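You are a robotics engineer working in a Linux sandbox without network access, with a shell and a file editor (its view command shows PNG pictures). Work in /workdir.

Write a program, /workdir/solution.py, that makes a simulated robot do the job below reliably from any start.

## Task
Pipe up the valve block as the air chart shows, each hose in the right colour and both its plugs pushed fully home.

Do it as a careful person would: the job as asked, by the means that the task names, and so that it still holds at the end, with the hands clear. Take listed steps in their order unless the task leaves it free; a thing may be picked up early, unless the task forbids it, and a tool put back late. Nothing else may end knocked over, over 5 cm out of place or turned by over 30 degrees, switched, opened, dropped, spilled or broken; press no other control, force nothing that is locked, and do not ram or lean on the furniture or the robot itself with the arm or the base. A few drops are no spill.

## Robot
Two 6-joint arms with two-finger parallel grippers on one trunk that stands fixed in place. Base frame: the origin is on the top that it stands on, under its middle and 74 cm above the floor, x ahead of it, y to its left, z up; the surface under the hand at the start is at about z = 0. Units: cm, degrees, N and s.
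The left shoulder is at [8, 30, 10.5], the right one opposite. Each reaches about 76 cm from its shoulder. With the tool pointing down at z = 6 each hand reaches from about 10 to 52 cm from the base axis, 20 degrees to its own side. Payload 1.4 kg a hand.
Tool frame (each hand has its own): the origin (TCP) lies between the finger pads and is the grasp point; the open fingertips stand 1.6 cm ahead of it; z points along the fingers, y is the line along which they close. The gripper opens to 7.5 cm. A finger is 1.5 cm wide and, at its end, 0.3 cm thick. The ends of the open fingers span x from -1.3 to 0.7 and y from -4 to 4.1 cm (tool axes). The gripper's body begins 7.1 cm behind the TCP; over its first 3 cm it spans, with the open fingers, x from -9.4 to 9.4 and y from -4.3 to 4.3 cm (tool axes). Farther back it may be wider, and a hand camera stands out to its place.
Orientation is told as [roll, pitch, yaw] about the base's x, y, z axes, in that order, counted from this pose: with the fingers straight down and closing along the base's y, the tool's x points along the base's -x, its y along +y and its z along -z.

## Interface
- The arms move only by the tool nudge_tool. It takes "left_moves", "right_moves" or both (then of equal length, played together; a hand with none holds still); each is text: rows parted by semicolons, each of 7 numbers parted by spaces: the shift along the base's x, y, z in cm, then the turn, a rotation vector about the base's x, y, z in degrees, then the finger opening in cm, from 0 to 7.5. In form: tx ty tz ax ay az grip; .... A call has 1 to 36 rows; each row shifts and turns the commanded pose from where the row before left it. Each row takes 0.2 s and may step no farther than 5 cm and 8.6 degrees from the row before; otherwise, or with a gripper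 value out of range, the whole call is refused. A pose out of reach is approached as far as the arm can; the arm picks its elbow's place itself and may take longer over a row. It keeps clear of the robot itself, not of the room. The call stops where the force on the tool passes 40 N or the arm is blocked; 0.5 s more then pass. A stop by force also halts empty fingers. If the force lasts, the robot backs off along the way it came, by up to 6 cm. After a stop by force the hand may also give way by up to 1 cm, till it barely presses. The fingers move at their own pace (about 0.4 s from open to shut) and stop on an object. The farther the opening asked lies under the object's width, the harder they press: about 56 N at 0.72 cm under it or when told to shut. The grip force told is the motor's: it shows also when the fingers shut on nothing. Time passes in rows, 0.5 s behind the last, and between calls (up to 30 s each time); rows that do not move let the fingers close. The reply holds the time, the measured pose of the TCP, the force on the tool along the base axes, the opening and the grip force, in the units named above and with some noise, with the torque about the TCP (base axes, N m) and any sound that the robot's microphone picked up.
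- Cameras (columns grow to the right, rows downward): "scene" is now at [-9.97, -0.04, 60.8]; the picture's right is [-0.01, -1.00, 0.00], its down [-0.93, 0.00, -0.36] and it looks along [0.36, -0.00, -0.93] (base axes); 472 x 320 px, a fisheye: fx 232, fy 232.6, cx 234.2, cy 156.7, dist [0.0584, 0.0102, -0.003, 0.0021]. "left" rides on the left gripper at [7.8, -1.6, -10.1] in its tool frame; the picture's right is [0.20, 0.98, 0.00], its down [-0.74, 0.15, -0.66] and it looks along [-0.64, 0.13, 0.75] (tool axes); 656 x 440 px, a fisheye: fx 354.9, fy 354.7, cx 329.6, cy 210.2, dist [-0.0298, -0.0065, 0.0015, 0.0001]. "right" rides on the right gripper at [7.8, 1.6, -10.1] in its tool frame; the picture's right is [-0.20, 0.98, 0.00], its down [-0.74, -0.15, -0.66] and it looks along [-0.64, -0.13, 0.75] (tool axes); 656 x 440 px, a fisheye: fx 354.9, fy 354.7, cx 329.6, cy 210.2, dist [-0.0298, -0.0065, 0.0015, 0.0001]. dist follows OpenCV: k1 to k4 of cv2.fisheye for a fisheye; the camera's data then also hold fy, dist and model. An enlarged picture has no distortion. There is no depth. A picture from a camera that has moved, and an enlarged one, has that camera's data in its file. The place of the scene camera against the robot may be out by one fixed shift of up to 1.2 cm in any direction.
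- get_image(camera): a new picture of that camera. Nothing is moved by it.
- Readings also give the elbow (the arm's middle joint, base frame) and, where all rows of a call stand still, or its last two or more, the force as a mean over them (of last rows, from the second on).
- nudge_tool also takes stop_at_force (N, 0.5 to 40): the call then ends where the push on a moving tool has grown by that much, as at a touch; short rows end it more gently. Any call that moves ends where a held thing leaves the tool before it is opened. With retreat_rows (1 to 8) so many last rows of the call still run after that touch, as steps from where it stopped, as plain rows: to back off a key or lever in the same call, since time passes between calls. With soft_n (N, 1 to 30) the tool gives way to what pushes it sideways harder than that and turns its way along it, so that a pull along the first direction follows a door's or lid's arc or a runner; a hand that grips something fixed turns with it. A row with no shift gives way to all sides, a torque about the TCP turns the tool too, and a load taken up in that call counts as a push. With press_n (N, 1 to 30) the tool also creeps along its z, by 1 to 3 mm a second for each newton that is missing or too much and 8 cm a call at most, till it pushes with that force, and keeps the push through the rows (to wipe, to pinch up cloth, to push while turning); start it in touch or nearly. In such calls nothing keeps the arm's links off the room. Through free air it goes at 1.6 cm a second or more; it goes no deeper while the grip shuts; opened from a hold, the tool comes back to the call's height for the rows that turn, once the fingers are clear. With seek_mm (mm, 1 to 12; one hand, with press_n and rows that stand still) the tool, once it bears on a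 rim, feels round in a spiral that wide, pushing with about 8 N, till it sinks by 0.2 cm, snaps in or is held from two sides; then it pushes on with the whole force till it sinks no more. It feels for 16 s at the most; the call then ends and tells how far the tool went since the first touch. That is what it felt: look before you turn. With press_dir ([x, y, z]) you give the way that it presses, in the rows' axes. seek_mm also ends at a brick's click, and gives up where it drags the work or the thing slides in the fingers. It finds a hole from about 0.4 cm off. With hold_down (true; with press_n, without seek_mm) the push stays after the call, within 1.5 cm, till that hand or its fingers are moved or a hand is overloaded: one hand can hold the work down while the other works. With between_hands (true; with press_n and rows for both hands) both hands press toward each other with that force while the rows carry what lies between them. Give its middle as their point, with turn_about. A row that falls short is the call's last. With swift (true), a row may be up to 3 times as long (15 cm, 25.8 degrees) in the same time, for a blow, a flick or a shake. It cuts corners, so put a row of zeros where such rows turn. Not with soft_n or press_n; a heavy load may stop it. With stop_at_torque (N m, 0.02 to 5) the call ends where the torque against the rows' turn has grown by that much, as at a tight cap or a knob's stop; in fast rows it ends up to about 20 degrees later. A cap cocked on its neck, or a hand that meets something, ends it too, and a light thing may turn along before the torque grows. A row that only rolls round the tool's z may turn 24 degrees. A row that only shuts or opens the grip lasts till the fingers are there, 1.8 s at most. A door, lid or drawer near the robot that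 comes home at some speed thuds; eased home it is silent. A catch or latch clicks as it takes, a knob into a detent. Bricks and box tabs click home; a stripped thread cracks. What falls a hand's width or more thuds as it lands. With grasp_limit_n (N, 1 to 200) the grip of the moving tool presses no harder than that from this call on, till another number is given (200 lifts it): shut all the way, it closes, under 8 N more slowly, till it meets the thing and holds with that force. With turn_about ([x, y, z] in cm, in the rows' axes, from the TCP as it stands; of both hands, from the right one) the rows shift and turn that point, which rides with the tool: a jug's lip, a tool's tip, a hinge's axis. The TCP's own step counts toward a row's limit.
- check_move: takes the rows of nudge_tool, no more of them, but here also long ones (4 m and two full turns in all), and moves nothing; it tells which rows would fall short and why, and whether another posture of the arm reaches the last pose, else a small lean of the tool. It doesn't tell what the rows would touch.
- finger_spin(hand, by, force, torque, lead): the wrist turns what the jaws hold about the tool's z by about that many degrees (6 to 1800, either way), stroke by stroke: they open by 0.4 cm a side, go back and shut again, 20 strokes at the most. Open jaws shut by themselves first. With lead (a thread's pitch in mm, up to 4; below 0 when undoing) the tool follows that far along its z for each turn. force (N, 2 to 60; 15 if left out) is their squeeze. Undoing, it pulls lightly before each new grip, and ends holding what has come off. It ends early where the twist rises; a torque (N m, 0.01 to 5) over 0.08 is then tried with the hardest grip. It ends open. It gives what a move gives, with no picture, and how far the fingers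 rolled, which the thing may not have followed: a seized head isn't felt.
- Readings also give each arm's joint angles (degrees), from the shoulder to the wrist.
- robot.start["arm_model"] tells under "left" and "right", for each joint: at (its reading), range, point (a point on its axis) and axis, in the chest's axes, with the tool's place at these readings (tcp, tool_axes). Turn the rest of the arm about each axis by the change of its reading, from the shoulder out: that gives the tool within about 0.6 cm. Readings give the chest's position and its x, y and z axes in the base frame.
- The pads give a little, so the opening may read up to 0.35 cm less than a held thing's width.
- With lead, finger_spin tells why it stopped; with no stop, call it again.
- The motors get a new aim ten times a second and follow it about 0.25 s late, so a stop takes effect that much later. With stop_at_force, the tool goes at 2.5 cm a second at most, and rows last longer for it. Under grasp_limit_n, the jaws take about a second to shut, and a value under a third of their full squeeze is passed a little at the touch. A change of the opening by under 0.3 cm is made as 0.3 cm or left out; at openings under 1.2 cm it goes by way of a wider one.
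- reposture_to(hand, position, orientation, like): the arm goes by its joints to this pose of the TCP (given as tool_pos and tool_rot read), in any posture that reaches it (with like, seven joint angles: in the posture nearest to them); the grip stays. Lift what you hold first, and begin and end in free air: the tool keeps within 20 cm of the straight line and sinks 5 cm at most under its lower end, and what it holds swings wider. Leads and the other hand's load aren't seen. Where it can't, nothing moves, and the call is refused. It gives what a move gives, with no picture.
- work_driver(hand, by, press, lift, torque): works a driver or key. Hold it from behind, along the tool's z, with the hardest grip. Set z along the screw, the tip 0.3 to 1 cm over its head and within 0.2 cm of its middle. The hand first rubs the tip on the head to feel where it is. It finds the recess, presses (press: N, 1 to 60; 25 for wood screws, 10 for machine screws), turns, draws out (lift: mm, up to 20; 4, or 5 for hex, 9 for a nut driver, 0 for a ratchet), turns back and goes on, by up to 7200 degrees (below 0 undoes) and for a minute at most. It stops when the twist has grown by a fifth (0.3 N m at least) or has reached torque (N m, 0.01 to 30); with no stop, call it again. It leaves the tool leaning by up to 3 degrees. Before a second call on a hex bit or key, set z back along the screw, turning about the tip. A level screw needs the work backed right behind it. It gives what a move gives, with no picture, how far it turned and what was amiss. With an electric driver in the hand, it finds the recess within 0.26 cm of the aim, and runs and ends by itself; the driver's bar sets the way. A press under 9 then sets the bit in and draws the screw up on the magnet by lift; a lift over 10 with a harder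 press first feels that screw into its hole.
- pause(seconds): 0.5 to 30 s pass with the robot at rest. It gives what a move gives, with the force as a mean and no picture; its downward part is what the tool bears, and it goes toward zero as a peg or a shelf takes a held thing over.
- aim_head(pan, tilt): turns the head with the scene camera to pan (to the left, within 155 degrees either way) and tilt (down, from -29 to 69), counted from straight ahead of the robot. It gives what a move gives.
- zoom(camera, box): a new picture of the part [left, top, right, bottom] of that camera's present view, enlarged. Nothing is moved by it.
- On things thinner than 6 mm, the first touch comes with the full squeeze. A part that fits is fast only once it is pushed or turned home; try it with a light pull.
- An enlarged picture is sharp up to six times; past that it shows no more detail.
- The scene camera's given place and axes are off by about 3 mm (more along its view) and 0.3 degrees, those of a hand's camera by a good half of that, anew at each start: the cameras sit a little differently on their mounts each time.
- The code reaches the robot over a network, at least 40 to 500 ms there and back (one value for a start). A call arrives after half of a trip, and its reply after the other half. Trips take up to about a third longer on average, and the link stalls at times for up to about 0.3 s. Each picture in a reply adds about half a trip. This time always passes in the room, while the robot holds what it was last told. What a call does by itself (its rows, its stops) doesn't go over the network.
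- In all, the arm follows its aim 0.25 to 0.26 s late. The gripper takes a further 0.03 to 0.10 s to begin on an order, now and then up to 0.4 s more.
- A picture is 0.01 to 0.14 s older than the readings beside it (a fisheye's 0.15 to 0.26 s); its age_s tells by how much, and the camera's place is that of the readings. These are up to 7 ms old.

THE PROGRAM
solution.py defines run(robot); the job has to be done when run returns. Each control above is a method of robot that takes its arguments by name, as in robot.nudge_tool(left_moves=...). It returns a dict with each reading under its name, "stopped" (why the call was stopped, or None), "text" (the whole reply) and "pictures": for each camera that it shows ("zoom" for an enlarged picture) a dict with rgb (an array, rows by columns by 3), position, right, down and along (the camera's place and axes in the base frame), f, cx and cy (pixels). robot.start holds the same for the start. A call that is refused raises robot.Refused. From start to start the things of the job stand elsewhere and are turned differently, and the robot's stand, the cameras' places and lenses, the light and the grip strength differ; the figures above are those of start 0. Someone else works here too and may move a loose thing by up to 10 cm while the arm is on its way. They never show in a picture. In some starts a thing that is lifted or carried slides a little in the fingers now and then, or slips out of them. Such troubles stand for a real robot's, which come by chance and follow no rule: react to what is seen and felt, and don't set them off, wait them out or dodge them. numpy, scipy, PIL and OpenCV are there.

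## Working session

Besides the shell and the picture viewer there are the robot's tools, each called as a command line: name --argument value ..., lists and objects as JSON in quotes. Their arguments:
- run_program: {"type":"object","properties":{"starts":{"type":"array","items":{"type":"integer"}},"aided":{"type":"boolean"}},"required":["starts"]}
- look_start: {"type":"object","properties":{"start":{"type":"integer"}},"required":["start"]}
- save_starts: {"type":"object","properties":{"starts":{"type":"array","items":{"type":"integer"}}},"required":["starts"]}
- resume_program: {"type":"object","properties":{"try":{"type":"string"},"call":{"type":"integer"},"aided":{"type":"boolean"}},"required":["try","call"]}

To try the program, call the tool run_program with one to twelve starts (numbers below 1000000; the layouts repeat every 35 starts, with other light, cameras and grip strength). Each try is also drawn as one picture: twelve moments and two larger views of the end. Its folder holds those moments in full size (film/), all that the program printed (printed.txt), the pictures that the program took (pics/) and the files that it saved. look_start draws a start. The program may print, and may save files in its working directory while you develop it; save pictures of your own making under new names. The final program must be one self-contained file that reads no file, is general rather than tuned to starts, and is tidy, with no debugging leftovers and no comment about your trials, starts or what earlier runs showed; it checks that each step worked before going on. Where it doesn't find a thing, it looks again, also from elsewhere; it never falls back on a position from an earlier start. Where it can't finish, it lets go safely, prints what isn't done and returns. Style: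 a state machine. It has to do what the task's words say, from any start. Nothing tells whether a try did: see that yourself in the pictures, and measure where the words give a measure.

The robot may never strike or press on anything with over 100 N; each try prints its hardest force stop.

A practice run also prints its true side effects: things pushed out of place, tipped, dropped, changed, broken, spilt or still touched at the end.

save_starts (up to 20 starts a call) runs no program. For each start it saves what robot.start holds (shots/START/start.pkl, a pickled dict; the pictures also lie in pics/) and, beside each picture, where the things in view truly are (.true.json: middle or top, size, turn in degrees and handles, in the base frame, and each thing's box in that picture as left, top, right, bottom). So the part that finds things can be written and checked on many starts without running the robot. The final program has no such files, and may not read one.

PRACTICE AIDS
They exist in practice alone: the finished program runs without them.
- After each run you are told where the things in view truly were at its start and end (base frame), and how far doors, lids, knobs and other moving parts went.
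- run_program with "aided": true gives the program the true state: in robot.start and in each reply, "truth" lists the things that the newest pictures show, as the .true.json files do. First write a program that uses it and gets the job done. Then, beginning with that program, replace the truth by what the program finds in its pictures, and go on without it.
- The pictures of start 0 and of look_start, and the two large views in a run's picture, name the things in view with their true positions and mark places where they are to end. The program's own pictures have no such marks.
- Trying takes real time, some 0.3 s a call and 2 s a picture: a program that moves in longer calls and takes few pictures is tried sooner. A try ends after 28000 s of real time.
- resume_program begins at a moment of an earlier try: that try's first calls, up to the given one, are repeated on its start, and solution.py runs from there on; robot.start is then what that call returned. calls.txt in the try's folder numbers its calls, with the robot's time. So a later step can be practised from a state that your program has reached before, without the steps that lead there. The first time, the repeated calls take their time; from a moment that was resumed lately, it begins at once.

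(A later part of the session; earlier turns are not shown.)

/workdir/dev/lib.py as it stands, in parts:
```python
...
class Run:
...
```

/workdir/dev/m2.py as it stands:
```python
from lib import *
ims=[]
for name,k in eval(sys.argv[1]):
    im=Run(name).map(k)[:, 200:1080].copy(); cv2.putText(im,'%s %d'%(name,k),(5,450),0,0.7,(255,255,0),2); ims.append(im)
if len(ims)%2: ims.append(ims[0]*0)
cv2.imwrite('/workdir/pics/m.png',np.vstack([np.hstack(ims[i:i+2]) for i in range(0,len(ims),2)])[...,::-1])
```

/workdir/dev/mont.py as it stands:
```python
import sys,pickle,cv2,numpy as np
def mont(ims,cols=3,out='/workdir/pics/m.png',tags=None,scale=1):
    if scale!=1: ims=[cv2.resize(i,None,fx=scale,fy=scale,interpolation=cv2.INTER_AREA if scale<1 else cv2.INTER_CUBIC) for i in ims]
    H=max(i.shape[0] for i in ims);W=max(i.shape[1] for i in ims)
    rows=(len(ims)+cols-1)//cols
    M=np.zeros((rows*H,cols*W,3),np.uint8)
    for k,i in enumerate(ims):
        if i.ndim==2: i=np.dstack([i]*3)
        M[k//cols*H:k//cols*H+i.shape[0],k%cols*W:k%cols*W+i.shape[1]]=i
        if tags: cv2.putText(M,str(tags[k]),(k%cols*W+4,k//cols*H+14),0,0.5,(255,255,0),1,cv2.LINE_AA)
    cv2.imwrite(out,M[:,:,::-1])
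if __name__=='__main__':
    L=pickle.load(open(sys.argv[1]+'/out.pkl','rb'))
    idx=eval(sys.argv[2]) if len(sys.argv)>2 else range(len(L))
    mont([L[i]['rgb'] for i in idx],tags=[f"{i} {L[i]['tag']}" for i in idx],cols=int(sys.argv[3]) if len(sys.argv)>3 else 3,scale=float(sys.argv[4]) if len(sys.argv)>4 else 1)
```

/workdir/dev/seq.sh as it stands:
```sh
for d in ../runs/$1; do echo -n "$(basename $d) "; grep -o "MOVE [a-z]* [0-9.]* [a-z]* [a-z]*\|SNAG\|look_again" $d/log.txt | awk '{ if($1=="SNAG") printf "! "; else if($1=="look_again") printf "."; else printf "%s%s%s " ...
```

run_program --starts '[224,211,216,225,219,212,213,214,218,221,259,226]' --aided true

```text
start 224: the program ran to its end; ended at 1114 s after 632 calls; force stops 0; side effects: none; picture: runs/023_start224/film.png
truly, at the start (base frame, cm): blue air hose middle [19.2, 22.2, 1.1]; blue hose plug middle [23.3, 40.8, 0.6], turned 168.0 degrees; blue hose plug middle [15.2, 3.6, 0.7], turned -12.0 degrees; blue air hose middle [20.2, 29.0, 0.5]; blue hose plug middle [14.2, 47.1, 0.6], turned -161.0 degrees; blue hose plug middle [27.4, 11.4, 0.7], turned 18.0 degrees; orange air hose middle [21.9, -7.6, 0.4]; orange hose plug middle [16.2, 10.5, 0.6], turned 22.0 degrees; orange hose plug middle [24.6, -26.4, 0.6], turned -176.0 degrees; orange air hose middle [29.0, -16.2, 0.3]; orange hose plug middle [28.5, 2.9, 0.7], turned 172.0 degrees; orange hose plug middle [29.4, -35.2, 0.7], turned 1.0 degrees; white air hose middle [24.3, 14.3, 0.4]; white hose plug middle [27.4, 38.6, 0.7], turned -7.0 degrees; white hose plug middle [21.2, -10.1, 0.7], turned -131.0 degrees; blue stock tote middle [32.0, -50.0, 3.8], turned -90.0 degrees
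truly, at the end (base frame, cm): blue air hose middle [26.9, 23.2, 3.6]; blue hose plug middle [36.8, 28.0, 4.5], turned 90.0 degrees; blue hose plug middle [36.8, 18.0, 4.5], turned 90.0 degrees; blue air hose middle [28.6, 23.1, 3.6]; blue hose plug middle [36.8, 14.0, 4.5], turned 91.0 degrees; orange air hose middle [27.8, -4.1, 2.8]; orange hose plug middle [36.8, 6.0, 4.5], turned -89.0 degrees; orange hose plug middle [36.8, -13.0, 4.5], turned -91.0 degrees; orange air hose middle [27.2, -4.9, 3.6]; orange hose plug middle [36.8, 2.0, 4.5], turned -86.0 degrees; orange hose plug middle [36.8, -8.0, 4.5], turned -91.0 degrees; white air hose middle [27.4, -6.2, 2.8]; white hose plug middle [36.8, 10.0, 4.5], turned -90.0 degrees; white hose plug middle [36.8, -23.5, 4.5], turned -90.0 degrees
All hoses are fitted.

start 211: the program ran to its end; ended at 1055 s after 599 calls; force stops 0; side effects: none; picture: runs/023_start211/film.png
truly, at the start (base frame, cm): blue air hose middle [25.9, 22.4, 0.3]; blue hose plug middle [20.5, 40.6, 0.7], turned -165.0 degrees; blue hose plug middle [31.4, 4.1, 0.7], turned 17.0 degrees; blue air hose middle [15.1, 14.4, 0.3]; blue hose plug middle [18.4, 33.2, 0.7], turned 171.0 degrees; blue hose plug middle [11.6, -4.3, 0.7], turned 169.0 degrees; orange air hose middle [25.5, -16.0, 0.3]; orange hose plug middle [22.4, 2.8, 0.7], turned -174.0 degrees; orange hose plug middle [29.1, -34.7, 0.7], turned 10.0 degrees; orange air hose middle [19.6, -24.1, 0.4]; orange hose plug middle [26.4, -6.3, 0.7], turned -119.0 degrees; white air hose middle [16.5, -5.4, 0.6]; white hose plug middle [8.8, 17.6, 0.7], turned 26.0 degrees; white hose plug middle [21.6, -29.4, 0.7], turned -156.0 degrees; blue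 stock tote middle [32.0, 60.0, 3.8], turned -90.0 degrees; blue stock tote middle [62.0, 60.0, 3.8], turned -90.0 degrees
truly, at the end (base frame, cm): blue air hose middle [28.1, 14.4, 3.0]; blue hose plug middle [36.8, 25.0, 4.5], turned -89.0 degrees; blue hose plug middle [36.8, 4.0, 4.5], turned 93.0 degrees; blue air hose middle [26.8, 13.1, 3.1]; blue hose plug middle [36.8, 18.0, 4.5], turned -91.0 degrees; blue hose plug middle [36.8, 8.0, 4.5], turned -96.0 degrees; orange air hose middle [27.9, -13.6, 2.7]; orange hose plug middle [36.8, -23.0, 4.5], turned -91.0 degrees; orange air hose middle [27.1, -14.3, 2.7]; orange hose plug middle [36.8, -18.0, 4.5], turned 94.0 degrees; white air hose middle [27.3, -16.5, 2.9]; white hose plug middle [36.8, -33.5, 4.5], turned 90.0 degrees
All hoses are fitted.

start 216: the program ran to its end; ended at 1157 s after 579 calls; force stops 1, the hardest at 44 N; side effects: none; picture: runs/023_start216/film.png
truly, at the start (base frame, cm): blue air hose middle [33.0, 21.5, 0.3]; blue hose plug middle [34.3, 40.5, 0.7], turned 1.0 degrees; blue hose plug middle [31.2, 2.6, 0.7], turned 156.0 degrees; blue air hose middle [31.4, 28.5, 0.6]; blue hose plug middle [28.7, 47.4, 0.6], turned -175.0 degrees; blue hose plug middle [35.7, 10.0, 0.7], turned 10.0 degrees; orange air hose middle [21.7, -11.9, 0.3]; orange hose plug middle [22.0, 7.1, 0.7], turned 178.0 degrees; orange hose plug middle [21.4, -30.9, 0.7], turned 0.0 degrees; orange air hose middle [30.1, -24.9, 0.3]; orange hose plug middle [32.7, -6.0, 0.7], turned 171.0 degrees; orange hose plug middle [27.7, -43.8, 0.7], turned -7.0 degrees; white air hose middle [18.1, -6.2, 0.3]; white hose plug middle [19.7, 18.2, 0.7], turned -3.0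 degrees; white hose plug middle [16.7, -30.8, 0.7], turned -3.0 degrees; blue stock tote middle [32.0, 60.0, 3.8], turned -90.0 degrees
truly, at the end (base frame, cm): blue air hose middle [28.0, 14.4, 3.0]; blue air hose middle [26.9, 13.2, 3.0]; orange air hose middle [27.6, -13.5, 3.3]; orange hose plug middle [36.8, -23.0, 4.5], turned -90.0 degrees; orange air hose middle [27.0, -13.0, 2.5]; orange hose plug middle [36.8, -18.0, 4.5], turned -93.0 degrees; white air hose middle [27.2, -16.6, 2.9]; white hose plug middle [36.8, -33.5, 4.5], turned -94.0 degrees
All hoses are fitted.

start 225: the program ran to its end; ended at 1790 s after 796 calls; force stops 0; side effects: none; picture: runs/023_start225/film.png
truly, at the start (base frame, cm): blue air hose middle [32.6, 19.5, 0.3]; blue hose plug middle [31.1, 38.5, 0.7], turned -177.0 degrees; blue hose plug middle [34.1, 0.5, 0.7], turned 5.0 degrees; blue air hose middle [17.8, 13.5, 0.3]; blue hose plug middle [23.2, 31.7, 0.7], turned 163.0 degrees; blue hose plug middle [12.5, -4.8, 0.7], turned -16.0 degrees; orange air hose middle [18.3, -12.5, 0.5]; orange hose plug middle [17.3, 6.5, 0.6], turned 1.0 degrees; orange hose plug middle [19.4, -31.6, 0.7], turned -169.0 degrees; orange air hose middle [21.0, -20.4, 0.3]; orange hose plug middle [25.6, -2.0, 0.7], turned 162.0 degrees; orange hose plug middle [16.4, -38.9, 0.7], turned -13.0 degrees; white air hose middle [27.6, 5.3, 0.3]; white hose plug middle [27.4, 29.8, 0.7], turned 1.0 degrees; white hose plug middle [27.8, -19.3, 0.7], turned 1.0 degrees; blue stock tote middle [32.0, 60.0, 3.8], turned -90.0 degrees
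truly, at the end (base frame, cm): blue air hose middle [26.9, 13.2, 2.7]; blue air hose middle [28.0, 14.4, 3.4]; orange air hose middle [27.7, -14.3, 3.2]; orange hose plug middle [36.8, -4.0, 4.5], turned -88.0 degrees; orange hose plug middle [36.7, -23.0, 4.5], turned -91.0 degrees; orange air hose middle [28.8, -16.2, 3.5]; orange hose plug middle [36.8, -18.0, 4.5], turned -90.0 degrees; orange hose plug middle [36.8, -8.0, 4.5], turned 90.0 degrees; white air hose middle [28.0, -15.7, 2.2]; white hose plug middle [36.8, -33.5, 4.5], turned -91.0 degrees
All hoses are fitted.

start 219: the program ran to its end; ended at 1068 s after 649 calls; force stops 0; side effects: none; picture: runs/023_start219/film.png
truly, at the start (base frame, cm): blue air hose middle [33.5, 22.2, 0.4]; blue hose plug middle [32.6, 41.2, 0.6], turned -177.0 degrees; blue hose plug middle [34.8, 3.2, 0.7], turned 4.0 degrees; blue air hose middle [20.7, 30.9, 0.3]; blue hose plug middle [25.7, 49.2, 0.7], turned -19.0 degrees; blue hose plug middle [16.8, 12.3, 0.7], turned 165.0 degrees; orange air hose middle [32.0, -20.9, 0.4]; orange hose plug middle [30.5, -1.9, 1.2], turned 173.0 degrees; orange hose plug middle [34.6, -39.7, 0.6], turned 7.0 degrees; orange air hose middle [28.5, -10.4, 0.5]; orange hose plug middle [33.2, 7.9, 0.9], turned -26.0 degrees; orange hose plug middle [26.9, -29.3, 0.6], turned 178.0 degrees; white air hose middle [28.1, 10.5, 0.3]; white hose plug middle [23.3, 34.6, 0.7], turned 10.0 degrees; white hose plug middle [33.2, -13.5, 0.7], turned 10.0 degrees; blue stock tote middle [32.0, -55.0, 3.8], turned -90.0 degrees
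truly, at the end (base frame, cm): blue air hose middle [26.9, 18.4, 3.1]; blue hose plug middle [36.8, 13.0, 4.5], turned 97.0 degrees; blue air hose middle [28.1, 19.4, 3.0]; blue hose plug middle [36.8, 9.0, 4.5], turned -92.0 degrees; orange air hose middle [27.8, -8.6, 2.7]; orange hose plug middle [36.8, 1.0, 4.5], turned -89.0 degrees; orange hose plug middle [36.8, -18.0, 4.5], turned -91.0 degrees; orange air hose middle [26.9, -7.9, 3.0]; orange hose plug middle [36.8, -3.0, 4.5], turned 90.0 degrees; orange hose plug middle [36.8, -13.0, 4.5], turned 90.0 degrees; white air hose middle [27.5, -11.8, 2.8]; white hose plug middle [36.8, 5.0, 4.5], turned 90.0 degrees; white hose plug middle [36.8, -28.5, 4.5], turned 91.0 degrees
All hoses are fitted.

start 212: the program ran to its end; ended at 1150 s after 567 calls; force stops 0; side effects: none; picture: runs/023_start212/film.png
truly, at the start (base frame, cm): blue air hose middle [31.1, 22.2, 0.3]; blue hose plug middle [31.9, 41.2, 0.7], turned 176.0 degrees; blue hose plug middle [30.3, 3.1, 0.7], turned -2.0 degrees; blue air hose middle [26.0, 26.5, 0.3]; blue hose plug middle [28.1, 45.5, 0.7], turned 172.0 degrees; blue hose plug middle [24.0, 7.6, 0.7], turned -6.0 degrees; orange air hose middle [31.7, -26.8, 0.3]; orange hose plug middle [31.7, -7.7, 0.7], turned 179.0 degrees; orange hose plug middle [31.8, -45.8, 0.7], turned 1.0 degrees; orange air hose middle [21.2, -24.3, 0.3]; orange hose plug middle [18.4, -5.5, 0.7], turned -173.0 degrees; orange hose plug middle [24.0, -43.2, 0.7], turned 9.0 degrees; white air hose middle [16.6, 6.5, 0.3]; white hose plug middle [18.6, -18.0, 0.7], turned 5.0 degrees; blue stock tote middle [32.0, 60.0, 3.8], turned -90.0 degrees; blue stock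 tote middle [62.0, 60.0, 3.8], turned -90.0 degrees
truly, at the end (base frame, cm): blue air hose middle [26.8, 13.1, 3.1]; blue hose plug middle [36.8, 18.0, 4.5], turned -91.0 degrees; blue hose plug middle [36.8, 8.0, 4.5], turned -90.0 degrees; blue air hose middle [28.1, 14.5, 3.1]; blue hose plug middle [36.8, 25.0, 4.5], turned 90.0 degrees; blue hose plug middle [36.8, 4.0, 4.5], turned 89.0 degrees; orange air hose middle [27.7, -13.4, 3.1]; orange hose plug middle [36.8, -4.0, 4.5], turned 89.0 degrees; orange hose plug middle [36.8, -23.0, 4.5], turned 91.0 degrees; orange air hose middle [26.8, -13.3, 3.1]; orange hose plug middle [36.8, -8.0, 4.5], turned -91.0 degrees; orange hose plug middle [36.8, -18.0, 4.5], turned 92.0 degrees; white air hose middle [27.5, -16.8, 2.2]; white hose plug middle [36.8, -33.5, 4.5], turned -90.0 degrees
All hoses are fitted.

start 213: the program ran to its end; ended at 1047 s after 609 calls; force stops 0; side effects: none; picture: runs/023_start213/film.png
truly, at the start (base frame, cm): blue air hose middle [21.4, 12.1, 0.7]; blue hose plug middle [23.1, 30.3, 0.6], turned 7.0 degrees; blue hose plug middle [11.3, -3.0, 0.7], turned 133.0 degrees; blue air hose middle [31.4, 26.6, 0.3]; blue hose plug middle [29.7, 45.6, 0.7], turned -176.0 degrees; blue hose plug middle [33.1, 7.6, 0.7], turned 6.0 degrees; orange air hose middle [33.7, -27.9, 0.3]; orange hose plug middle [32.0, -8.9, 0.7], turned -176.0 degrees; orange hose plug middle [35.5, -46.8, 0.7], turned 6.0 degrees; orange air hose middle [14.4, -13.1, 0.4]; orange hose plug middle [11.0, 5.5, 0.7], turned 18.0 degrees; white air hose middle [17.8, 9.9, 0.3]; white hose plug middle [19.2, 34.2, 0.7], turned -10.0 degrees; white hose plug middle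 [16.6, -14.6, 0.7], turned -9.0 degrees; blue stock tote middle [32.0, 60.0, 3.8], turned -90.0 degrees; blue stock tote middle [62.0, 60.0, 3.8], turned -90.0 degrees
truly, at the end (base frame, cm): blue air hose middle [28.1, 14.5, 3.7]; blue hose plug middle [36.8, 25.0, 4.5], turned 90.0 degrees; blue air hose middle [26.9, 13.2, 2.8]; orange air hose middle [27.8, -13.4, 2.7]; orange hose plug middle [36.8, -23.0, 4.5], turned -91.0 degrees; orange air hose middle [26.9, -12.7, 2.6]; orange hose plug middle [36.9, -18.0, 4.5], turned -90.0 degrees; white air hose middle [27.2, -16.8, 3.1]; white hose plug middle [36.8, -33.5, 4.5], turned -90.0 degrees
All hoses are fitted.

start 214: the program ran to its end; ended at 791 s after 510 calls; force stops 0; side effects: none; picture: runs/023_start214/film.png
truly, at the start (base frame, cm): blue air hose middle [33.2, 27.7, 0.3]; blue hose plug middle [33.9, 46.8, 0.7], turned 177.0 degrees; blue hose plug middle [32.5, 8.7, 0.7], turned -1.0 degrees; blue air hose middle [25.4, 26.6, 0.3]; blue hose plug middle [23.0, 45.5, 0.7], turned -174.0 degrees; blue hose plug middle [27.8, 7.7, 0.7], turned 8.0 degrees; orange air hose middle [31.3, -22.6, 0.3]; orange hose plug middle [31.3, -3.5, 0.7], turned 179.0 degrees; orange hose plug middle [31.3, -41.6, 0.7], turned 1.0 degrees; orange air hose middle [20.9, -14.8, 0.4]; orange hose plug middle [16.0, 3.6, 0.7], turned 13.0 degrees; orange hose plug middle [25.3, -33.3, 0.6], turned -167.0 degrees; white air hose middle [16.0, 5.3, 0.5]; white hose plug middle [14.5, 29.2, 0.6], turned 9.0 degrees; white hose plug middle [8.2, -16.7, 0.6], turned 141.0 degrees; blue stock tote middle [32.0, 60.0, 3.8], turned -90.0 degrees
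truly, at the end (base frame, cm): blue air hose middle [26.9, 13.1, 3.0]; blue hose plug middle [36.8, 18.0, 4.5], turned 89.0 degrees; blue hose plug middle [36.8, 8.0, 4.5], turned 91.0 degrees; blue air hose middle [28.0, 14.6, 3.0]; blue hose plug middle [36.8, 25.0, 4.5], turned 82.0 degrees; blue hose plug middle [36.8, 4.0, 4.5], turned -90.0 degrees; orange air hose middle [26.9, -12.8, 3.0]; orange hose plug middle [36.8, -8.0, 4.5], turned 90.0 degrees; orange hose plug middle [36.8, -18.0, 4.5], turned 91.0 degrees; orange air hose middle [27.8, -13.8, 2.6]; orange hose plug middle [36.8, -4.0, 4.5], turned -89.0 degrees; orange hose plug middle [36.8, -23.0, 4.5], turned -91.0 degrees; white air hose middle [27.4, -16.2, 2.6]; white hose plug middle [36.8, 0.0, 4.5], turned -90.0 degrees; white hose plug middle [36.8, -33.5, 4.5], turned -91.0 degrees
All hoses are fitted.

start 218: the program ran to its end; ended at 1169 s after 553 calls; force stops 0; side effects: none; picture: runs/023_start218/film.png
truly, at the start (base frame, cm): blue air hose middle [30.9, 28.2, 0.3]; blue hose plug middle [27.8, 47.0, 0.7], turned -172.0 degrees; blue hose plug middle [34.1, 9.4, 0.7], turned 10.0 degrees; blue air hose middle [15.6, 27.5, 0.5]; blue hose plug middle [13.8, 46.5, 0.6], turned -174.0 degrees; blue hose plug middle [18.1, 8.6, 0.7], turned 0.0 degrees; orange air hose middle [27.6, -1.2, 0.3]; orange hose plug middle [24.6, 17.6, 0.7], turned -172.0 degrees; orange hose plug middle [30.6, -20.0, 0.7], turned 10.0 degrees; orange air hose middle [13.9, 5.2, 0.3]; orange hose plug middle [15.1, 24.3, 0.7], turned -1.0 degrees; orange hose plug middle [12.8, -13.8, 0.7], turned 0.0 degrees; white air hose middle [17.4, 19.7, 0.3]; white hose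 plug middle [20.7, 44.1, 0.7], turned -7.0 degrees; white hose plug middle [14.2, -4.6, 0.7], turned -7.0 degrees; blue stock tote middle [32.0, -45.0, 3.8], turned -90.0 degrees
truly, at the end (base frame, cm): blue air hose middle [26.9, 28.0, 3.1]; blue hose plug middle [36.8, 33.0, 4.5], turned -90.0 degrees; blue hose plug middle [36.8, 23.0, 4.5], turned -91.0 degrees; blue air hose middle [28.1, 29.5, 3.0]; blue hose plug middle [36.8, 40.0, 4.5], turned 90.0 degrees; blue hose plug middle [36.8, 19.0, 4.5], turned 93.0 degrees; orange air hose middle [27.0, 2.2, 2.5]; orange hose plug middle [36.8, 7.0, 4.5], turned -82.0 degrees; orange hose plug middle [36.8, -3.0, 4.5], turned -91.0 degrees; orange air hose middle [27.6, 1.4, 3.3]; orange hose plug middle [36.8, 11.0, 4.5], turned -90.0 degrees; orange hose plug middle [36.8, -8.0, 4.5], turned -91.0 degrees; white air hose middle [27.2, -1.6, 2.9]; white hose plug middle [36.8, 15.0, 4.5], turned -87.0 degrees; white hose plug middle [36.8, -18.5, 4.5], turned -90.0 degrees
All hoses are fitted.

start 221: the program ran to its end; ended at 911 s after 526 calls; force stops 0; side effects: none; picture: runs/023_start221/film.png
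truly, at the start (base frame, cm): blue air hose middle [30.9, 27.6, 0.3]; blue hose plug middle [32.9, 46.6, 0.7], turned 173.0 degrees; blue hose plug middle [28.9, 8.7, 0.7], turned -5.0 degrees; blue air hose middle [14.1, 16.8, 0.3]; blue hose plug middle [11.2, -2.0, 0.7], turned -11.0 degrees; orange air hose middle [31.7, -18.9, 0.3]; orange hose plug middle [31.2, 0.1, 0.7], turned -180.0 degrees; orange hose plug middle [32.2, -37.9, 0.7], turned 2.0 degrees; orange air hose middle [16.2, -12.7, 0.5]; orange hose plug middle [22.1, 5.2, 0.7], turned 156.0 degrees; white air hose middle [18.1, -11.5, 0.3]; white hose plug middle [16.2, 12.9, 0.7], turned 5.0 degrees; white hose plug middle [20.1, -36.0, 0.7], turned 5.0 degrees; blue stock tote middle [32.0, 60.0, 3.8], turned -90.0 degrees; blue stock tote middle [62.0, 60.0, 3.8], turned -90.0 degrees; blue stock tote middle [32.0, -60.0, 3.8], turned -90.0 degrees
truly, at the end (base frame, cm): blue air hose middle [26.9, 13.1, 2.7]; blue hose plug middle [36.8, 18.0, 4.5], turned -90.0 degrees; blue hose plug middle [36.8, 8.0, 4.5], turned -94.0 degrees; blue air hose middle [28.0, 14.4, 3.4]; blue hose plug middle [36.8, 25.0, 4.5], turned -91.0 degrees; blue hose plug middle [36.8, 4.0, 4.5], turned 92.0 degrees; orange air hose middle [27.7, -13.5, 3.0]; orange hose plug middle [36.8, -23.0, 4.5], turned 93.0 degrees; orange air hose middle [26.9, -12.9, 3.0]; orange hose plug middle [36.8, -18.0, 4.5], turned 90.0 degrees; white air hose middle [27.6, -16.8, 2.3]; white hose plug middle [36.8, 0.0, 4.5], turned 90.0 degrees; white hose plug middle [36.8, -33.5, 4.5], turned 89.0 degrees
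All hoses are fitted.

start 259: the program ran to its end; ended at 1084 s after 591 calls; force stops 0; side effects: none; picture: runs/023_start259/film.png
truly, at the start (base frame, cm): blue air hose middle [19.2, 22.2, 1.1]; blue hose plug middle [23.3, 40.8, 0.6], turned 168.0 degrees; blue hose plug middle [15.2, 3.6, 0.7], turned -12.0 degrees; blue air hose middle [20.2, 29.0, 0.5]; blue hose plug middle [14.2, 47.1, 0.6], turned -161.0 degrees; blue hose plug middle [27.4, 11.4, 0.7], turned 18.0 degrees; orange air hose middle [21.9, -7.6, 0.4]; orange hose plug middle [16.2, 10.5, 0.6], turned 22.0 degrees; orange hose plug middle [24.6, -26.4, 0.6], turned -176.0 degrees; orange air hose middle [29.0, -16.2, 0.3]; orange hose plug middle [28.5, 2.9, 0.7], turned 172.0 degrees; orange hose plug middle [29.4, -35.2, 0.7], turned 1.0 degrees; white air hose middle [24.3, 14.3, 0.4]; white hose plug middle [27.4, 38.6, 0.7], turned -7.0 degrees; white hose plug middle [21.2, -10.1, 0.7], turned -131.0 degrees; blue stock tote middle [32.0, -50.0, 3.8], turned -90.0 degrees
truly, at the end (base frame, cm): blue air hose middle [27.1, 22.8, 2.7]; blue hose plug middle [36.8, 28.0, 4.5], turned 90.0 degrees; blue hose plug middle [36.8, 18.0, 4.5], turned 90.0 degrees; blue air hose middle [28.1, 24.0, 3.5]; blue hose plug middle [36.9, 35.0, 4.5], turned 90.0 degrees; blue hose plug middle [36.8, 14.0, 4.5], turned 91.0 degrees; orange air hose middle [27.8, -3.8, 2.7]; orange hose plug middle [36.8, 6.0, 4.5], turned -89.0 degrees; orange hose plug middle [36.8, -13.0, 4.5], turned -92.0 degrees; orange air hose middle [26.9, -2.8, 3.0]; orange hose plug middle [36.8, 2.0, 4.5], turned 88.0 degrees; orange hose plug middle [36.8, -8.0, 4.5], turned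 -90.0 degrees; white air hose middle [27.4, -6.3, 2.6]; white hose plug middle [36.8, 10.0, 4.5], turned 82.0 degrees; white hose plug middle [36.8, -23.5, 4.5], turned -91.0 degrees
All hoses are fitted.

start 226: the program ran to its end; ended at 813 s after 511 calls; force stops 0; side effects: none; picture: runs/023_start226/film.png
truly, at the start (base frame, cm): blue air hose middle [33.7, 23.3, 0.3]; blue hose plug middle [33.1, 42.3, 0.7], turned -179.0 degrees; blue hose plug middle [34.4, 4.3, 0.7], turned 3.0 degrees; blue air hose middle [21.3, 25.3, 0.3]; blue hose plug middle [26.0, 6.8, 0.7], turned 15.0 degrees; orange air hose middle [31.8, -23.1, 0.3]; orange hose plug middle [31.5, -4.0, 0.7], turned 180.0 degrees; orange hose plug middle [32.1, -42.1, 0.7], turned 1.0 degrees; orange air hose middle [16.9, -17.4, 0.3]; orange hose plug middle [15.4, 1.6, 0.7], turned -177.0 degrees; orange hose plug middle [18.4, -36.4, 0.7], turned 5.0 degrees; white air hose middle [19.8, 5.5, 0.3]; white hose plug middle [17.8, 29.9, 0.7], turned 5.0 degrees; white hose plug middle [21.9, -19.0, 0.7], turned 5.0 degrees; blue stock tote middle [32.0, 60.0, 3.8], turned -90.0 degrees; blue stock tote middle [62.0, 60.0, 3.8], turned -90.0 degrees
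truly, at the end (base frame, cm): blue air hose middle [26.9, 13.0, 3.0]; blue hose plug middle [36.8, 18.0, 4.5], turned 88.0 degrees; blue hose plug middle [36.8, 8.0, 4.5], turned 90.0 degrees; blue air hose middle [28.1, 14.6, 3.0]; blue hose plug middle [36.8, 25.0, 4.5], turned 89.0 degrees; blue hose plug middle [36.8, 4.0, 4.5], turned -90.0 degrees; orange air hose middle [27.7, -13.5, 3.0]; orange hose plug middle [36.8, -4.0, 4.5], turned 90.0 degrees; orange hose plug middle [36.8, -23.0, 4.5], turned 92.0 degrees; orange air hose middle [26.8, -12.8, 3.1]; orange hose plug middle [36.8, -8.0, 4.5], turned -87.0 degrees; orange hose plug middle [36.8, -18.0, 4.5], turned -89.0 degrees; white air hose middle [27.6, -16.8, 2.1]; white hose plug middle [36.8, 0.0, 4.5], turned 90.0 degrees; white hose plug middle [36.8, -33.5, 4.5], turned 95.0 degrees
All hoses are fitted.
```

```bash
cd /workdir/dev; cp -r src src_023; bash seq.sh '023_*' | cut -c1-400; grep -c BUG ../runs/023_*/log.txt | grep -v ':0'; grep -E "MOVE|SNAG|RESULT|port 8" ../runs/023_start225/log.txt | cut -c1-210; grep TRUE ../runs/023_start225/log.txt | grep -o "^\[[0-9]*\|o([^)]*,-23.0,4.5)" | tr '\n' ' '
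```

```text
023_start211 Flb Slb Flb Flb Srb Flb Fro Fro Fro Fro Frw Srw Frw 
023_start212 Fro Fro Fro Slo Sro Slo Fro Flb Flb Flb Flb Srw Frw Frw 
023_start213 Fro Fro Flb Slb Slb Srb Slb Flb Flb Flb Fro Slo Fro Srw Frw Frw 
023_start214 Fro Fro Fro Fro Frw Frw Flb Flb Flb Flb 
023_start216 Fro Sro Fro Fro Sro Fro Flb Slb Flb Flb Flb Frw Slw Frw 
023_start218 Flb Flb Fro Flo Flo Fro Flb Slb Flb Flw Srw Frw 
023_start219 Flb Slb Slb Flb Flb Slb Srb Flb Fro Slo Fro Frw Slw Frw Fro Fro 
023_start221 Flb Flb Fro Fro Fro Slo Fro Frw Frw Flb Srb Flb 
023_start224 Fro Fro ! Flo Flb Flb Fro Flo Flb Slb Srb Srb Slb Srb Flb Flw Slw Frw 
023_start225 Flb Slb Flb Flb Flb Flw Frw Fro Sro Sro Fro Slo Plw Fro Slo ! Sro ! Pro Sro ! Slo ! Sro ! Sro Prw Sro Fro 
023_start226 Fro Fro Fro Slo Fro Frw Frw Flb Flb Flb Flb 
023_start259 Fro Fro Flb Flb Fro Flo Flb Slb ! Slb Srb Srb Flb Flw Srw Frw 
[14 11s p10] MOVE fit 1.18 left blue [31.53 38.15  0.7 ] 97.50 port 1 (-15, 0) grip [31.58 36.38  1.57] [82.5 38.   0. ] goal [30.51 17.31  5.37] laid None
[52 94s p25] RESULT True 1.55
[59 109s p28] port 8 None bore 0.92 collar 0.04 -
[62 109s p31] MOVE shift 5.54 left blue [35.84 -5.73  0.7 ] -37.50 port None (0.0, 0.0) grip [30.72 -2.11  1.02] [-36.2  36.    0. ] goal [22.66  5.35  1.92] laid [22.63 -1.8   0.7 ]
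[81 164s p38] MOVE fit 3.09 left blue [20.07 -4.35  0.7 ] -82.50 port 2 (0, 0) grip [19.84 -2.58  1.57] [-82.5  38.    0. ] goal [30.48  7.31  5.37] laid None
[117 239s p52] RESULT True 1.45
[127 255s p58] MOVE fit 0.04 left blue [12.86 -5.53  0.7 ] -105.00 port 3 (0, 0) grip [13.32 -3.81  1.57] [-105.   38.    0.] goal [30.46  3.31  5.37] laid None
[165 335s p72] RESULT True 1.53
[175 351s p78] MOVE fit 1.25 left blue [21.87 31.55  0.7 ] 82.50 port 0 (-15, 0) grip [21.47 29.83  1.57] [67.5 38.   0. ] goal [30.54 24.31  5.37] laid None
[212 425s p93] RESULT True 1.50
[222 439s p99] MOVE fit 1.11 left white [28.   29.55  0.7 ] 90.00 port 4 (-15, 0) grip [27.82 27.8   1.57] [75. 38.  0.] goal [30.45 -0.69  5.37] laid None
[260 525s p113] RESULT True 1.65
[270 541s p119] MOVE fit 2.08 right white [ 31.67 -22.15   0.7 ] -82.50 port 9 (15, 0) grip [ 31.27 -20.43   1.57] [-67.5  38.    0. ] goal [ 30.33 -34.19   5.37] laid None
[308 620s p134] RESULT True 1.53
[317 631s p140] MOVE fit 0.04 right orange [17.8   5.75  0.7 ] 90.00 port 5 (0, 0) grip [17.8   3.97  1.57] [90. 38.  0.] goal [30.43 -4.69  5.37] laid None
[355 710s p154] RESULT True 1.56
[365 727s p160] MOVE shift 13.29 right orange [ 19.4  -33.75   0.7 ] -90.00 port None (0.0, 0.0) grip [ 20.21 -25.43   1.18] [77.8  8.   0. ] goal [ 24.02 -22.76   2.08] laid [ 25.54 -31.55   0.7 ]
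[384 778s p167] MOVE shift 17.05 right orange [ 26.01 -31.11   0.7 ] -67.50 port None (0.0, 0.0) grip [ 24.37 -26.84   1.18] [-66.2   8.    0. ] goal [11.15 12.18  2.08] laid [ 7.5  15.86  0.7 ]
[404 848s p174] MOVE fit 4.23 right orange [ 6.32 14.08  0.7 ] 150.00 port 8 (0, 0) grip [ 7.86 13.19  1.57] [150.  38.   0.] goal [ 30.37 -23.69   5.37] laid None
[441 939s p188] RESULT True 1.56
[448 953s p191] port 8 1.66 bore 0.20 collar 0.67 1.49
[451 953s p194] MOVE shift 13.17 left orange [33.73  4.84  0.7 ] 52.50 port None (0.0, 0.0) grip [30.71 -0.36  1.18] [-91.49   8.     0.  ] goal [12.54  6.33  2.08] laid [12.   12.84  0.7 ]
[467 1012s p198] port 8 1.66 bore 0.19 collar 0.67 1.55
[470 1012s p201] MOVE push 0.00 left white [37.23 -0.71  4.5 ] -0.20 port 4 (0.0, 0.0) grip [35.45 -0.7   5.37] [-0.2 38.   0. ] goal None laid None
[494 1064s p209] RESULT False 1.54
[501 1080s p212] port 8 1.66 bore 0.21 collar 0.67 1.55
[504 1080s p215] MOVE fit 1.01 right orange [12.67 12.75  0.7 ] 82.50 port 6 (0, 14) grip [12.65 10.96  1.54] [82.5 38.  14. ] goal [30.42 -8.69  5.37] laid None
[543 1164s p230] RESULT True 1.57
[550 1180s p233] port 8 1.66 bore 0.20 collar 0.68 1.55
[553 1180s p236] MOVE shift 15.37 left orange [ 33.6  -25.95   0.7 ] -90.00 port None (0.0, 0.0) grip [ 30.38 -19.26   1.02] [-37.71  36.     0.  ] goal [ 23.19 -22.01   1.92] laid [ 25.53 -35.55   0.7 ]
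[566 1237s p237] SNAG the hand did not arrive 
[571 1245s p240] port 8 1.62 bore 0.29 collar 0.67 1.55
[574 1245s p243] MOVE shift 15.99 right orange [ 34.75 -23.6    0.7 ] 0.00 port None (0.0, 0.0) grip [ 27.66 -21.02   1.18] [121.3   8.    0. ] goal [ 24.01 -26.76   2.08] laid [ 25.53 -35.55   0.7 ]
[582 1272s p244] SNAG the fingers have missed the hose 
[588 1287s p247] port 8 1.50 bore 0.38 collar 0.67 1.55
[591 1287s p250] MOVE push 0.00 right orange [ 37.14 -23.71   4.5 ] -0.20 port 8 (0.0, 0.0) grip [ 35.37 -23.7    5.37] [-0.2 38.   0. ] goal None laid None
[615 1336s p258] RESULT False 1.58
[622 1350s p261] port 8 1.58 bore 0.24 collar 0.66 1.30
[625 1350s p264] MOVE shift 12.56 right orange [ 35.53 -22.26   0.7 ] 15.00 port None (0.0, 0.0) grip [ 30.42 -23.17   1.02] [-12.2  36.    0. ] goal [ 24.52 -29.69   1.92] laid [ 25.53 -35.55   0.7 ]
[634 1378s p265] SNAG stopped in row 3 (right hand): the force on the tool changed by as much as was asked; the commanded pose now lies on the row's line, as far along as the tool got 
[642 1394s p268] port 8 1.56 bore 0.36 collar 0.66 1.47
[645 1394s p271] MOVE shift 19.18 left orange [ 35.75 -23.53   0.7 ] 7.50 port None (0.0, 0.0) grip [ 27.49 -20.34   1.02] [-54.2  36.    0. ] goal [ 21.84 -17.21   1.92] laid [ 25.48 -27.33   0.7 ]
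[658 1450s p272] SNAG the hand did not arrive 
[663 1458s p275] port 8 1.58 bore 0.32 collar 0.66 1.47
[666 1458s p278] MOVE shift 16.57 right orange [ 34.15 -29.73   0.7 ] 7.50 port None (0.0, 0.0) grip [ 29.06 -29.91   1.02] [-13.68  36.     0.  ] goal [ 24.52 -29.69   1.92] laid [ 25.53 -35.55   0.7 ]
[674 1492s p279] SNAG stopped in row 15 (right hand): the force on the tool changed by as much as was asked; the commanded pose now lies on the row's line, as far along as the tool got 
[682 1508s p282] port 8 1.58 bore 0.35 collar 0.66 1.47
[685 1508s p285] MOVE shift 16.10 right orange [ 34.15 -31.2    0.7 ] 0.00 port None (0.0, 0.0) grip [ 27.08 -26.77   1.18] [-72.2   8.    0. ] goal [ 24.36 -25.61   2.08] laid [ 26.91 -35.25   0.7 ]
[701 1565s p289] port 8 1.58 bore 0.34 collar 0.66 1.47
[704 1565s p292] MOVE push 0.00 right white [ 37.15 -34.21   4.5 ] -0.20 port 9 (0.0, 0.0) grip [ 35.37 -34.2    5.37] [-0.2 38.   0. ] goal None laid None
[726 1612s p299] RESULT False 1.64
[732 1624s p302] port 8 1.58 bore 0.36 collar 0.66 1.47
[735 1624s p305] MOVE shift 9.25 right orange [ 31.95 -32.47   0.7 ] -7.50 port None (0.0, 0.0) grip [ 25.66 -27.64   1.18] [-79.7   8.    0. ] goal [14.52  4.78  2.08] laid [ 7.49 11.86  0.7 ]
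[752 1692s p309] port 8 1.56 bore 0.36 collar 0.66 1.47
[755 1692s p312] MOVE fit 5.11 right orange [19.99  5.39  0.7 ] 45.00 port 7 (0, 14) grip [18.88  3.98  1.54] [45. 38. 14.] goal [ 30.39 -18.69   5.37] laid None
[789 1773s p325] RESULT True 1.70
[796 1788s p328] port 8 1.56 bore 0.35 collar 0.66 1.47
[14 [62 [81 [127 [175 [222 [270 [317 [365 [384 [404 [451 o(36.8,-23.0,4.5) [470 o(36.8,-23.0,4.5) [504 o(36.8,-23.0,4.5) [553 o(36.8,-23.0,4.5) [574 o(36.8,-23.0,4.5) [591 o(36.8,-23.0,4.5) [625 o(36.8,-23.0,4.5) [645 o(36.8,-23.0,4.5) [666 o(36.7,-23.0,4.5) [685 o(36.7,-23.0,4.5) [704 o(36.7,-23.0,4.5) [735 o(36.7,-23.0,4.5) [755 o(36.7,-23.0,4.5) 
```

```bash
cd /workdir/runs/023_start216; grep -n -E "passed|40 N|stopped" log.txt | grep -v "as much as was asked" | cut -c1-330
```

```text
1009:[572 1144s p239]    . right n 18 [35.08, -33.44, 4.86] [3.3, -35.7, -4.5] F [-7.9, 0.1, 17.7] w 1.17  ['stopped in row 12 (right hand): the force on the tool passed its limit at 44 N (the readings are from after the stop); the commanded pose is now the m']
```

```bash
cd /workdir/dev; python - <<'EOF'
from lib import *
r=Run('023_start225')
last=None
for i,p in enumerate(r.pics):
    for t in p['truth'] or []:
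        if 'plug' in t['name'] and abs(t['centre'][1]+23)<0.2 and t['centre'][2]>4:
            s=str({k:v for k,v in t.items() if k!='box'})
            if s!=last: print(i,p['tag'],s[:230]); last=s
EOF
awk -F'[][ ]' '$2>=591 && $2<=616' ../runs/023_start225/log.txt | grep -v support | cut -c1-170;  awk -F'[][ ]' '$2>=560 && $2<=579' ../runs/023_start216/log.txt | grep -v support | cut -c1-170
```

```text
182 align {'name': 'orange hose plug', 'centre': [33.6, -22.9, 4.7], 'size': [1.4, 1.4, 4.5], 'yaw': -92.0, 'tilt': 92, 'foot_top_z': [3.7, 5.8]}
183 align {'name': 'orange hose plug', 'centre': [34.0, -23.0, 4.5], 'size': [1.4, 1.4, 4.5], 'yaw': -90.0, 'tilt': 90, 'foot_top_z': [3.5, 5.5]}
184 align {'name': 'orange hose plug', 'centre': [34.6, -23.1, 4.4], 'size': [1.4, 1.4, 4.5], 'yaw': -89.0, 'tilt': 90, 'foot_top_z': [3.5, 5.4]}
185 align {'name': 'orange hose plug', 'centre': [34.7, -23.0, 4.4], 'size': [1.4, 1.4, 4.5], 'yaw': -89.0, 'tilt': 90, 'foot_top_z': [3.4, 5.4]}
186 align {'name': 'orange hose plug', 'centre': [35.0, -22.9, 4.6], 'size': [1.4, 1.4, 4.5], 'yaw': -90.0, 'tilt': 91, 'foot_top_z': [3.6, 5.6]}
187 push {'name': 'orange hose plug', 'centre': [36.2, -23.0, 4.5], 'size': [1.4, 1.4, 4.5], 'yaw': -91.0, 'tilt': 91, 'foot_top_z': [3.5, 5.5]}
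188 push {'name': 'orange hose plug', 'centre': [36.8, -23.0, 4.5], 'size': [1.4, 1.4, 4.5], 'yaw': -90.0, 'tilt': 90, 'foot_top_z': [3.5, 5.5]}
245 check_fittings {'name': 'orange hose plug', 'centre': [36.8, -23.0, 4.5], 'size': [1.4, 1.4, 4.5], 'yaw': -92.0, 'tilt': 92, 'foot_top_z': [3.4, 5.5]}
255 regrip {'name': 'orange hose plug', 'centre': [36.8, -23.0, 4.5], 'size': [1.4, 1.4, 4.5], 'yaw': -92.0, 'tilt': 91, 'foot_top_z': [3.4, 5.5]}
256 push {'name': 'orange hose plug', 'centre': [36.8, -23.0, 4.5], 'size': [1.4, 1.4, 4.5], 'yaw': -91.0, 'tilt': 91, 'foot_top_z': [3.4, 5.5]}
258 push {'name': 'orange hose plug', 'centre': [36.8, -23.0, 4.5], 'size': [1.4, 1.4, 4.5], 'yaw': -91.0, 'tilt': 92, 'foot_top_z': [3.4, 5.5]}
259 check_fittings {'name': 'orange hose plug', 'centre': [36.8, -23.0, 4.5], 'size': [1.4, 1.4, 4.5], 'yaw': -91.0, 'tilt': 91, 'foot_top_z': [3.4, 5.5]}
273 check_fittings {'name': 'orange hose plug', 'centre': [36.7, -23.0, 4.5], 'size': [1.4, 1.4, 4.5], 'yaw': -91.0, 'tilt': 90, 'foot_top_z': [3.5, 5.5]}
[591 1287s p250]   hose white [4, 9] 0
[591 1287s p250]   hose blue [1, 2] 0
[591 1287s p250]   hose blue [0, 3] 0
[591 1287s p250]   hose orange [5, 8] 0
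[591 1287s p250]   hose orange [6, (35.5, -22.3, 15, 0.67)] 1
[591 1287s p250]   TRUE b(36.8,25.0,4.5) b(36.8,18.0,4.5) b(36.8,8.0,4.5) b(36.8,4.0,4.5) o(36.8,-4.0,4.5) o(36.8,-8.0,4.5) o(34.8,-21.6,0.7) o(36.8,-23.0,4.5) w(36.8,0.0
[591 1287s p250] STATE plan
[591 1287s p250] MOVE push 0.00 right orange [ 37.14 -23.71   4.5 ] -0.20 port 8 (0.0, 0.0) grip [ 35.37 -23.7    5.37] [-0.2 38.   0. ] goal None laid None
[591 1287s p250] STATE approach
[592 1301s p250]    . right n 36 [32.62, -23.93, 14.42] [0.1, -37.1, 0.7] F [0.3, -0.3, 1.2] w 2.79  
[593 1302s p250]    . right n 2 [32.86, -24.05, 10.44] [0.2, -37.5, -0.4] F [-1.2, -0.4, 1.3] w 2.79  
[593 1302s p250] STATE regrip
[595 1306s p251]    . right n 6 [33.05, -22.66, 8.39] [-1.1, -40.1, -0.2] F [0.27, -0.36, 0.78] w 2.79  
[597 1308s p252]    . right n 5 [34.08, -22.71, 7.15] [-0.9, -40.3, -1.1] F [-0.41, 0.13, 1.21] w 2.79  
[599 1311s p253]    . right n 5 [34.77, -22.58, 6.02] [0.3, -40.0, -1.5] F [-0.38, 0.43, 1.32] w 2.79  
[601 1313s p254]    . right n 3 [34.88, -22.61, 6.04] [-0.3, -39.9, -0.5] F [-1.13, -0.27, -0.35] w 2.79  
[602 1315s p254]    . right n 2 [34.87, -22.63, 6.01] [-0.4, -39.9, -0.4] F [-2.23, -1.05, 0.65] w 1.22  
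[603 1315s p255] STATE push
[604 1317s p255]    . right n 5 [34.97, -22.71, 6.05] [-0.3, -39.9, -0.7] F [-7.45, -1.19, 2.28] w 1.22  
[604 1317s p255]    bear 3.00 travel 0.08
[605 1319s p255]    . right n 5 [35.03, -22.73, 6.07] [-0.5, -39.8, -0.6] F [-9.24, -2.08, 2.17] w 1.22  
[605 1319s p255]    bear 6.00 travel 0.14
[606 1321s p255]    . right n 5 [35.18, -22.78, 6.11] [-0.7, -39.9, -0.5] F [-9.66, -0.71, 2.36] w 1.22  
[606 1321s p255]    bear 9.00 travel 0.29
[607 1323s p255]    . right n 4 [35.23, -22.78, 6.16] [-0.9, -39.8, -0.5] F [-18.84, -2.59, 6.4] w 1.22  
[607 1323s p255]    bear 11.50 travel 0.34
[608 1323s p256]    tip [ 1.58 -0.02 -0.02] tilt [-0.    0.64  0.01] tool [ 0.25 37.2  -0.2 ]
[609 1325s p256]    . right n 4 [35.28, -22.79, 6.17] [-1.1, -39.9, -0.4] F [-20.86, -2.61, 8.3] w 1.22  
[609 1325s p256]    bear 14.00 travel 0.39
[610 1327s p256]    . right n 4 [35.33, -22.84, 6.17] [-1.3, -40.0, -0.3] F [-23.31, -2.41, 10.05] w 1.22  
[610 1327s p256]    bear 16.00 travel 0.44
[611 1329s p256]    . right n 4 [35.37, -22.87, 6.2] [-1.2, -40.1, -0.4] F [-25.05, -1.04, 10.97] w 1.22  
[611 1329s p256]    bear 18.00 travel 0.48
[612 1330s p256]    . right n 4 [35.42, -22.84, 6.24] [-1.2, -40.0, -0.4] F [-30.03, -3.29, 10.69] w 1.22  
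[612 1330s p256]    bear 20.00 travel 0.53
[613 1330s p257]    tip [ 1.59 -0.02 -0.05] tilt [-0.    0.88  0.01] tool [ 0.25 36.95 -0.38]
[614 1336s p257]    . right n 17 [34.97, -22.67, 6.01] [-0.6, -39.4, -0.3] F [0.81, 0.4, -0.2] w 1.22  
[614 1336s p257]    bear 0.00 travel 0.07
[615 1336s p258]    tip [ 1.58 -0.03 -0.04] tilt [-0.    0.47  0.01] tool [ 0.25 37.37 -0.2 ]
[615 1336s p258] RESULT False 1.58
[615 1336s p258] STATE release
[616 1338s p258]    . right n 2 [35.0, -22.58, 6.03] [-0.6, -39.5, -0.3] F [-0.09, -0.09, 0.08] w 2.86  
[560 1123s p237]    . right n 3 [33.3, -33.51, 5.61] [2.7, -37.5, -4.4] F [-1.64, 0.05, -0.72] w 1.17  
[561 1123s p238]    tip [-0.25  0.03  0.07] tilt [ 0.    0.13 -0.13] tool [-0.13 37.77  0.04]
[561 1123s p238] STATE push
[562 1125s p238]    . right n 3 [33.6, -33.44, 5.6] [2.6, -37.4, -4.2] F [-1.3, -0.13, -0.91] w 1.17  
[562 1125s p238]    bear 0.00 travel 0.32
[563 1127s p238]    . right n 5 [33.78, -33.45, 5.72] [2.8, -37.8, -4.3] F [-0.84, -0.16, -1.43] w 1.17  
[563 1127s p238]    bear 3.00 travel 0.50
[564 1129s p238]    . right n 5 [34.11, -33.41, 5.68] [2.6, -38.1, -4.0] F [-4.81, 0.72, -1.9] w 1.17  
[564 1129s p238]    bear 6.00 travel 0.84
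[565 1131s p238]    . right n 5 [34.7, -33.42, 5.65] [3.0, -38.9, -4.2] F [-7.91, 0.72, -2.65] w 1.17  
[565 1131s p238]    bear 9.00 travel 1.44
[566 1133s p238]    . right n 5 [35.02, -33.36, 5.66] [3.1, -38.4, -4.1] F [-19.32, 0.82, 5.63] w 1.17  
[566 1133s p238]    bear 11.50 travel 1.75
[567 1133s p239]    tip [1.39 0.04 0.05] tilt [ 0.   -0.49  0.19] tool [ 0.19 38.39  0.09]
[568 1135s p239]    . right n 5 [35.48, -33.34, 5.69] [2.8, -38.3, -4.0] F [-23.55, 1.12, 7.92] w 1.17  
[568 1135s p239]    bear 14.00 travel 2.21
[569 1137s p239]    . right n 4 [35.52, -33.4, 5.66] [3.1, -37.9, -4.2] F [-28.45, 2.35, 12.65] w 1.17  
[569 1137s p239]    bear 16.00 travel 2.24
[570 1138s p239]    . right n 4 [35.6, -33.32, 5.73] [3.0, -37.9, -4.1] F [-27.03, 1.15, 8.44] w 1.17  
[570 1138s p239]    bear 18.00 travel 2.32
[571 1140s p239]    . right n 4 [35.61, -33.33, 5.66] [3.2, -37.7, -4.2] F [-31.86, 1.87, 14.6] w 1.17  
[571 1140s p239]    bear 20.00 travel 2.33
[572 1144s p239]    . right n 18 [35.08, -33.44, 4.86] [3.3, -35.7, -4.5] F [-7.9, 0.1, 17.7] w 1.17  ['stopped in row 12 (right hand): the force on the tool passed its l
[572 1144s p239]    bear 0.00 travel 1.76
[573 1144s p240]    tip [ 1.6   0.03 -0.56] tilt [-0.    1.48  0.07] tool [ 0.05 36.42  0.65]
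[573 1144s p240] RESULT False 1.60
[573 1144s p240] STATE release
[574 1146s p240]    . right n 2 [34.77, -33.38, 4.33] [3.5, -34.7, -4.6] F [-1.61, 0.23, 4.59] w 2.77  
[575 1148s p240]    . right n 3 [33.14, -33.54, 6.7] [3.3, -34.8, -5.1] F [-0.2, 0.3, -0.8] w 2.77  
[575 1148s p240] STATE withdraw
[576 1155s p240]    . right n 33 [-21.75, -57.57, 19.1] [-0.1, -29.4, -134.6] F [1.7, 1.7, -1.7] w 2.77  
[576 1155s p240] STATE check_fittings
[579 1155s p243] port 4 1.66 bore 0.11 collar 0.58 1.59
[579 1155s p243] port 9 1.54 bore 0.33 collar 0.61 1.49
[579 1155s p243] port 1 1.66 bore 0.21 collar 0.64 1.57
[579 1155s p243] port 2 1.68 bore 0.16 collar 0.64 1.57
[579 1155s p243] port 0 1.66 bore 0.20 collar 0.63 1.55
[579 1155s p243] port 3 1.66 bore 0.13 collar 0.64 1.57
[579 1155s p243] port 5 1.66 bore 0.10 collar 0.67 1.57
[579 1155s p243] port 8 1.64 bore 0.20 collar 0.66 1.53
[579 1155s p243] port 6 1.66 bore 0.10 collar 0.66 1.55
[579 1155s p243] port 7 1.64 bore 0.17 collar 0.66 1.53
[579 1155s p243] STATE finish
```

```bash
cd /workdir/dev; grep -oh "heard: [a-z ,]*" ../runs/0[12]*/log.txt | sort | uniq -c; grep -E "heard" ../runs/023_start225/log.txt | cut -c1-170 | grep -v "snap"; for f in ../runs/0[12]*/log.txt; do grep TRUE $f | tail -1 | grep -o "[bow](3[0-9.]*,[-0-9.]*,4.[3-7])" | grep -v "(36.[89]" | sed "s|^|$f |"; done; python m2.py "[('023_start225',k) for k in (7,8,10,11,13,14,17,21)]"
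```

```text
      9 heard: pop
   1062 heard: snap
      1 heard: thud
../runs/013_start0/log.txt w(36.7,-28.5,4.5)
../runs/013_start2/log.txt w(36.5,-33.5,4.5)
../runs/014_start1/log.txt b(36.6,25.0,4.5)
../runs/014_start1/log.txt w(36.6,-33.5,4.5)
../runs/014_start10/log.txt o(36.7,6.0,4.5)
../runs/014_start10/log.txt w(36.5,-23.5,4.5)
../runs/014_start11/log.txt o(36.7,-4.0,4.5)
../runs/014_start4/log.txt b(36.6,25.0,4.5)
../runs/014_start5/log.txt o(36.6,-4.0,4.5)
../runs/014_start7/log.txt o(36.7,1.0,4.5)
../runs/014_start8/log.txt o(36.6,11.1,4.5)
../runs/014_start9/log.txt b(36.7,29.9,4.5)
../runs/023_start225/log.txt o(36.7,-23.0,4.5)
```

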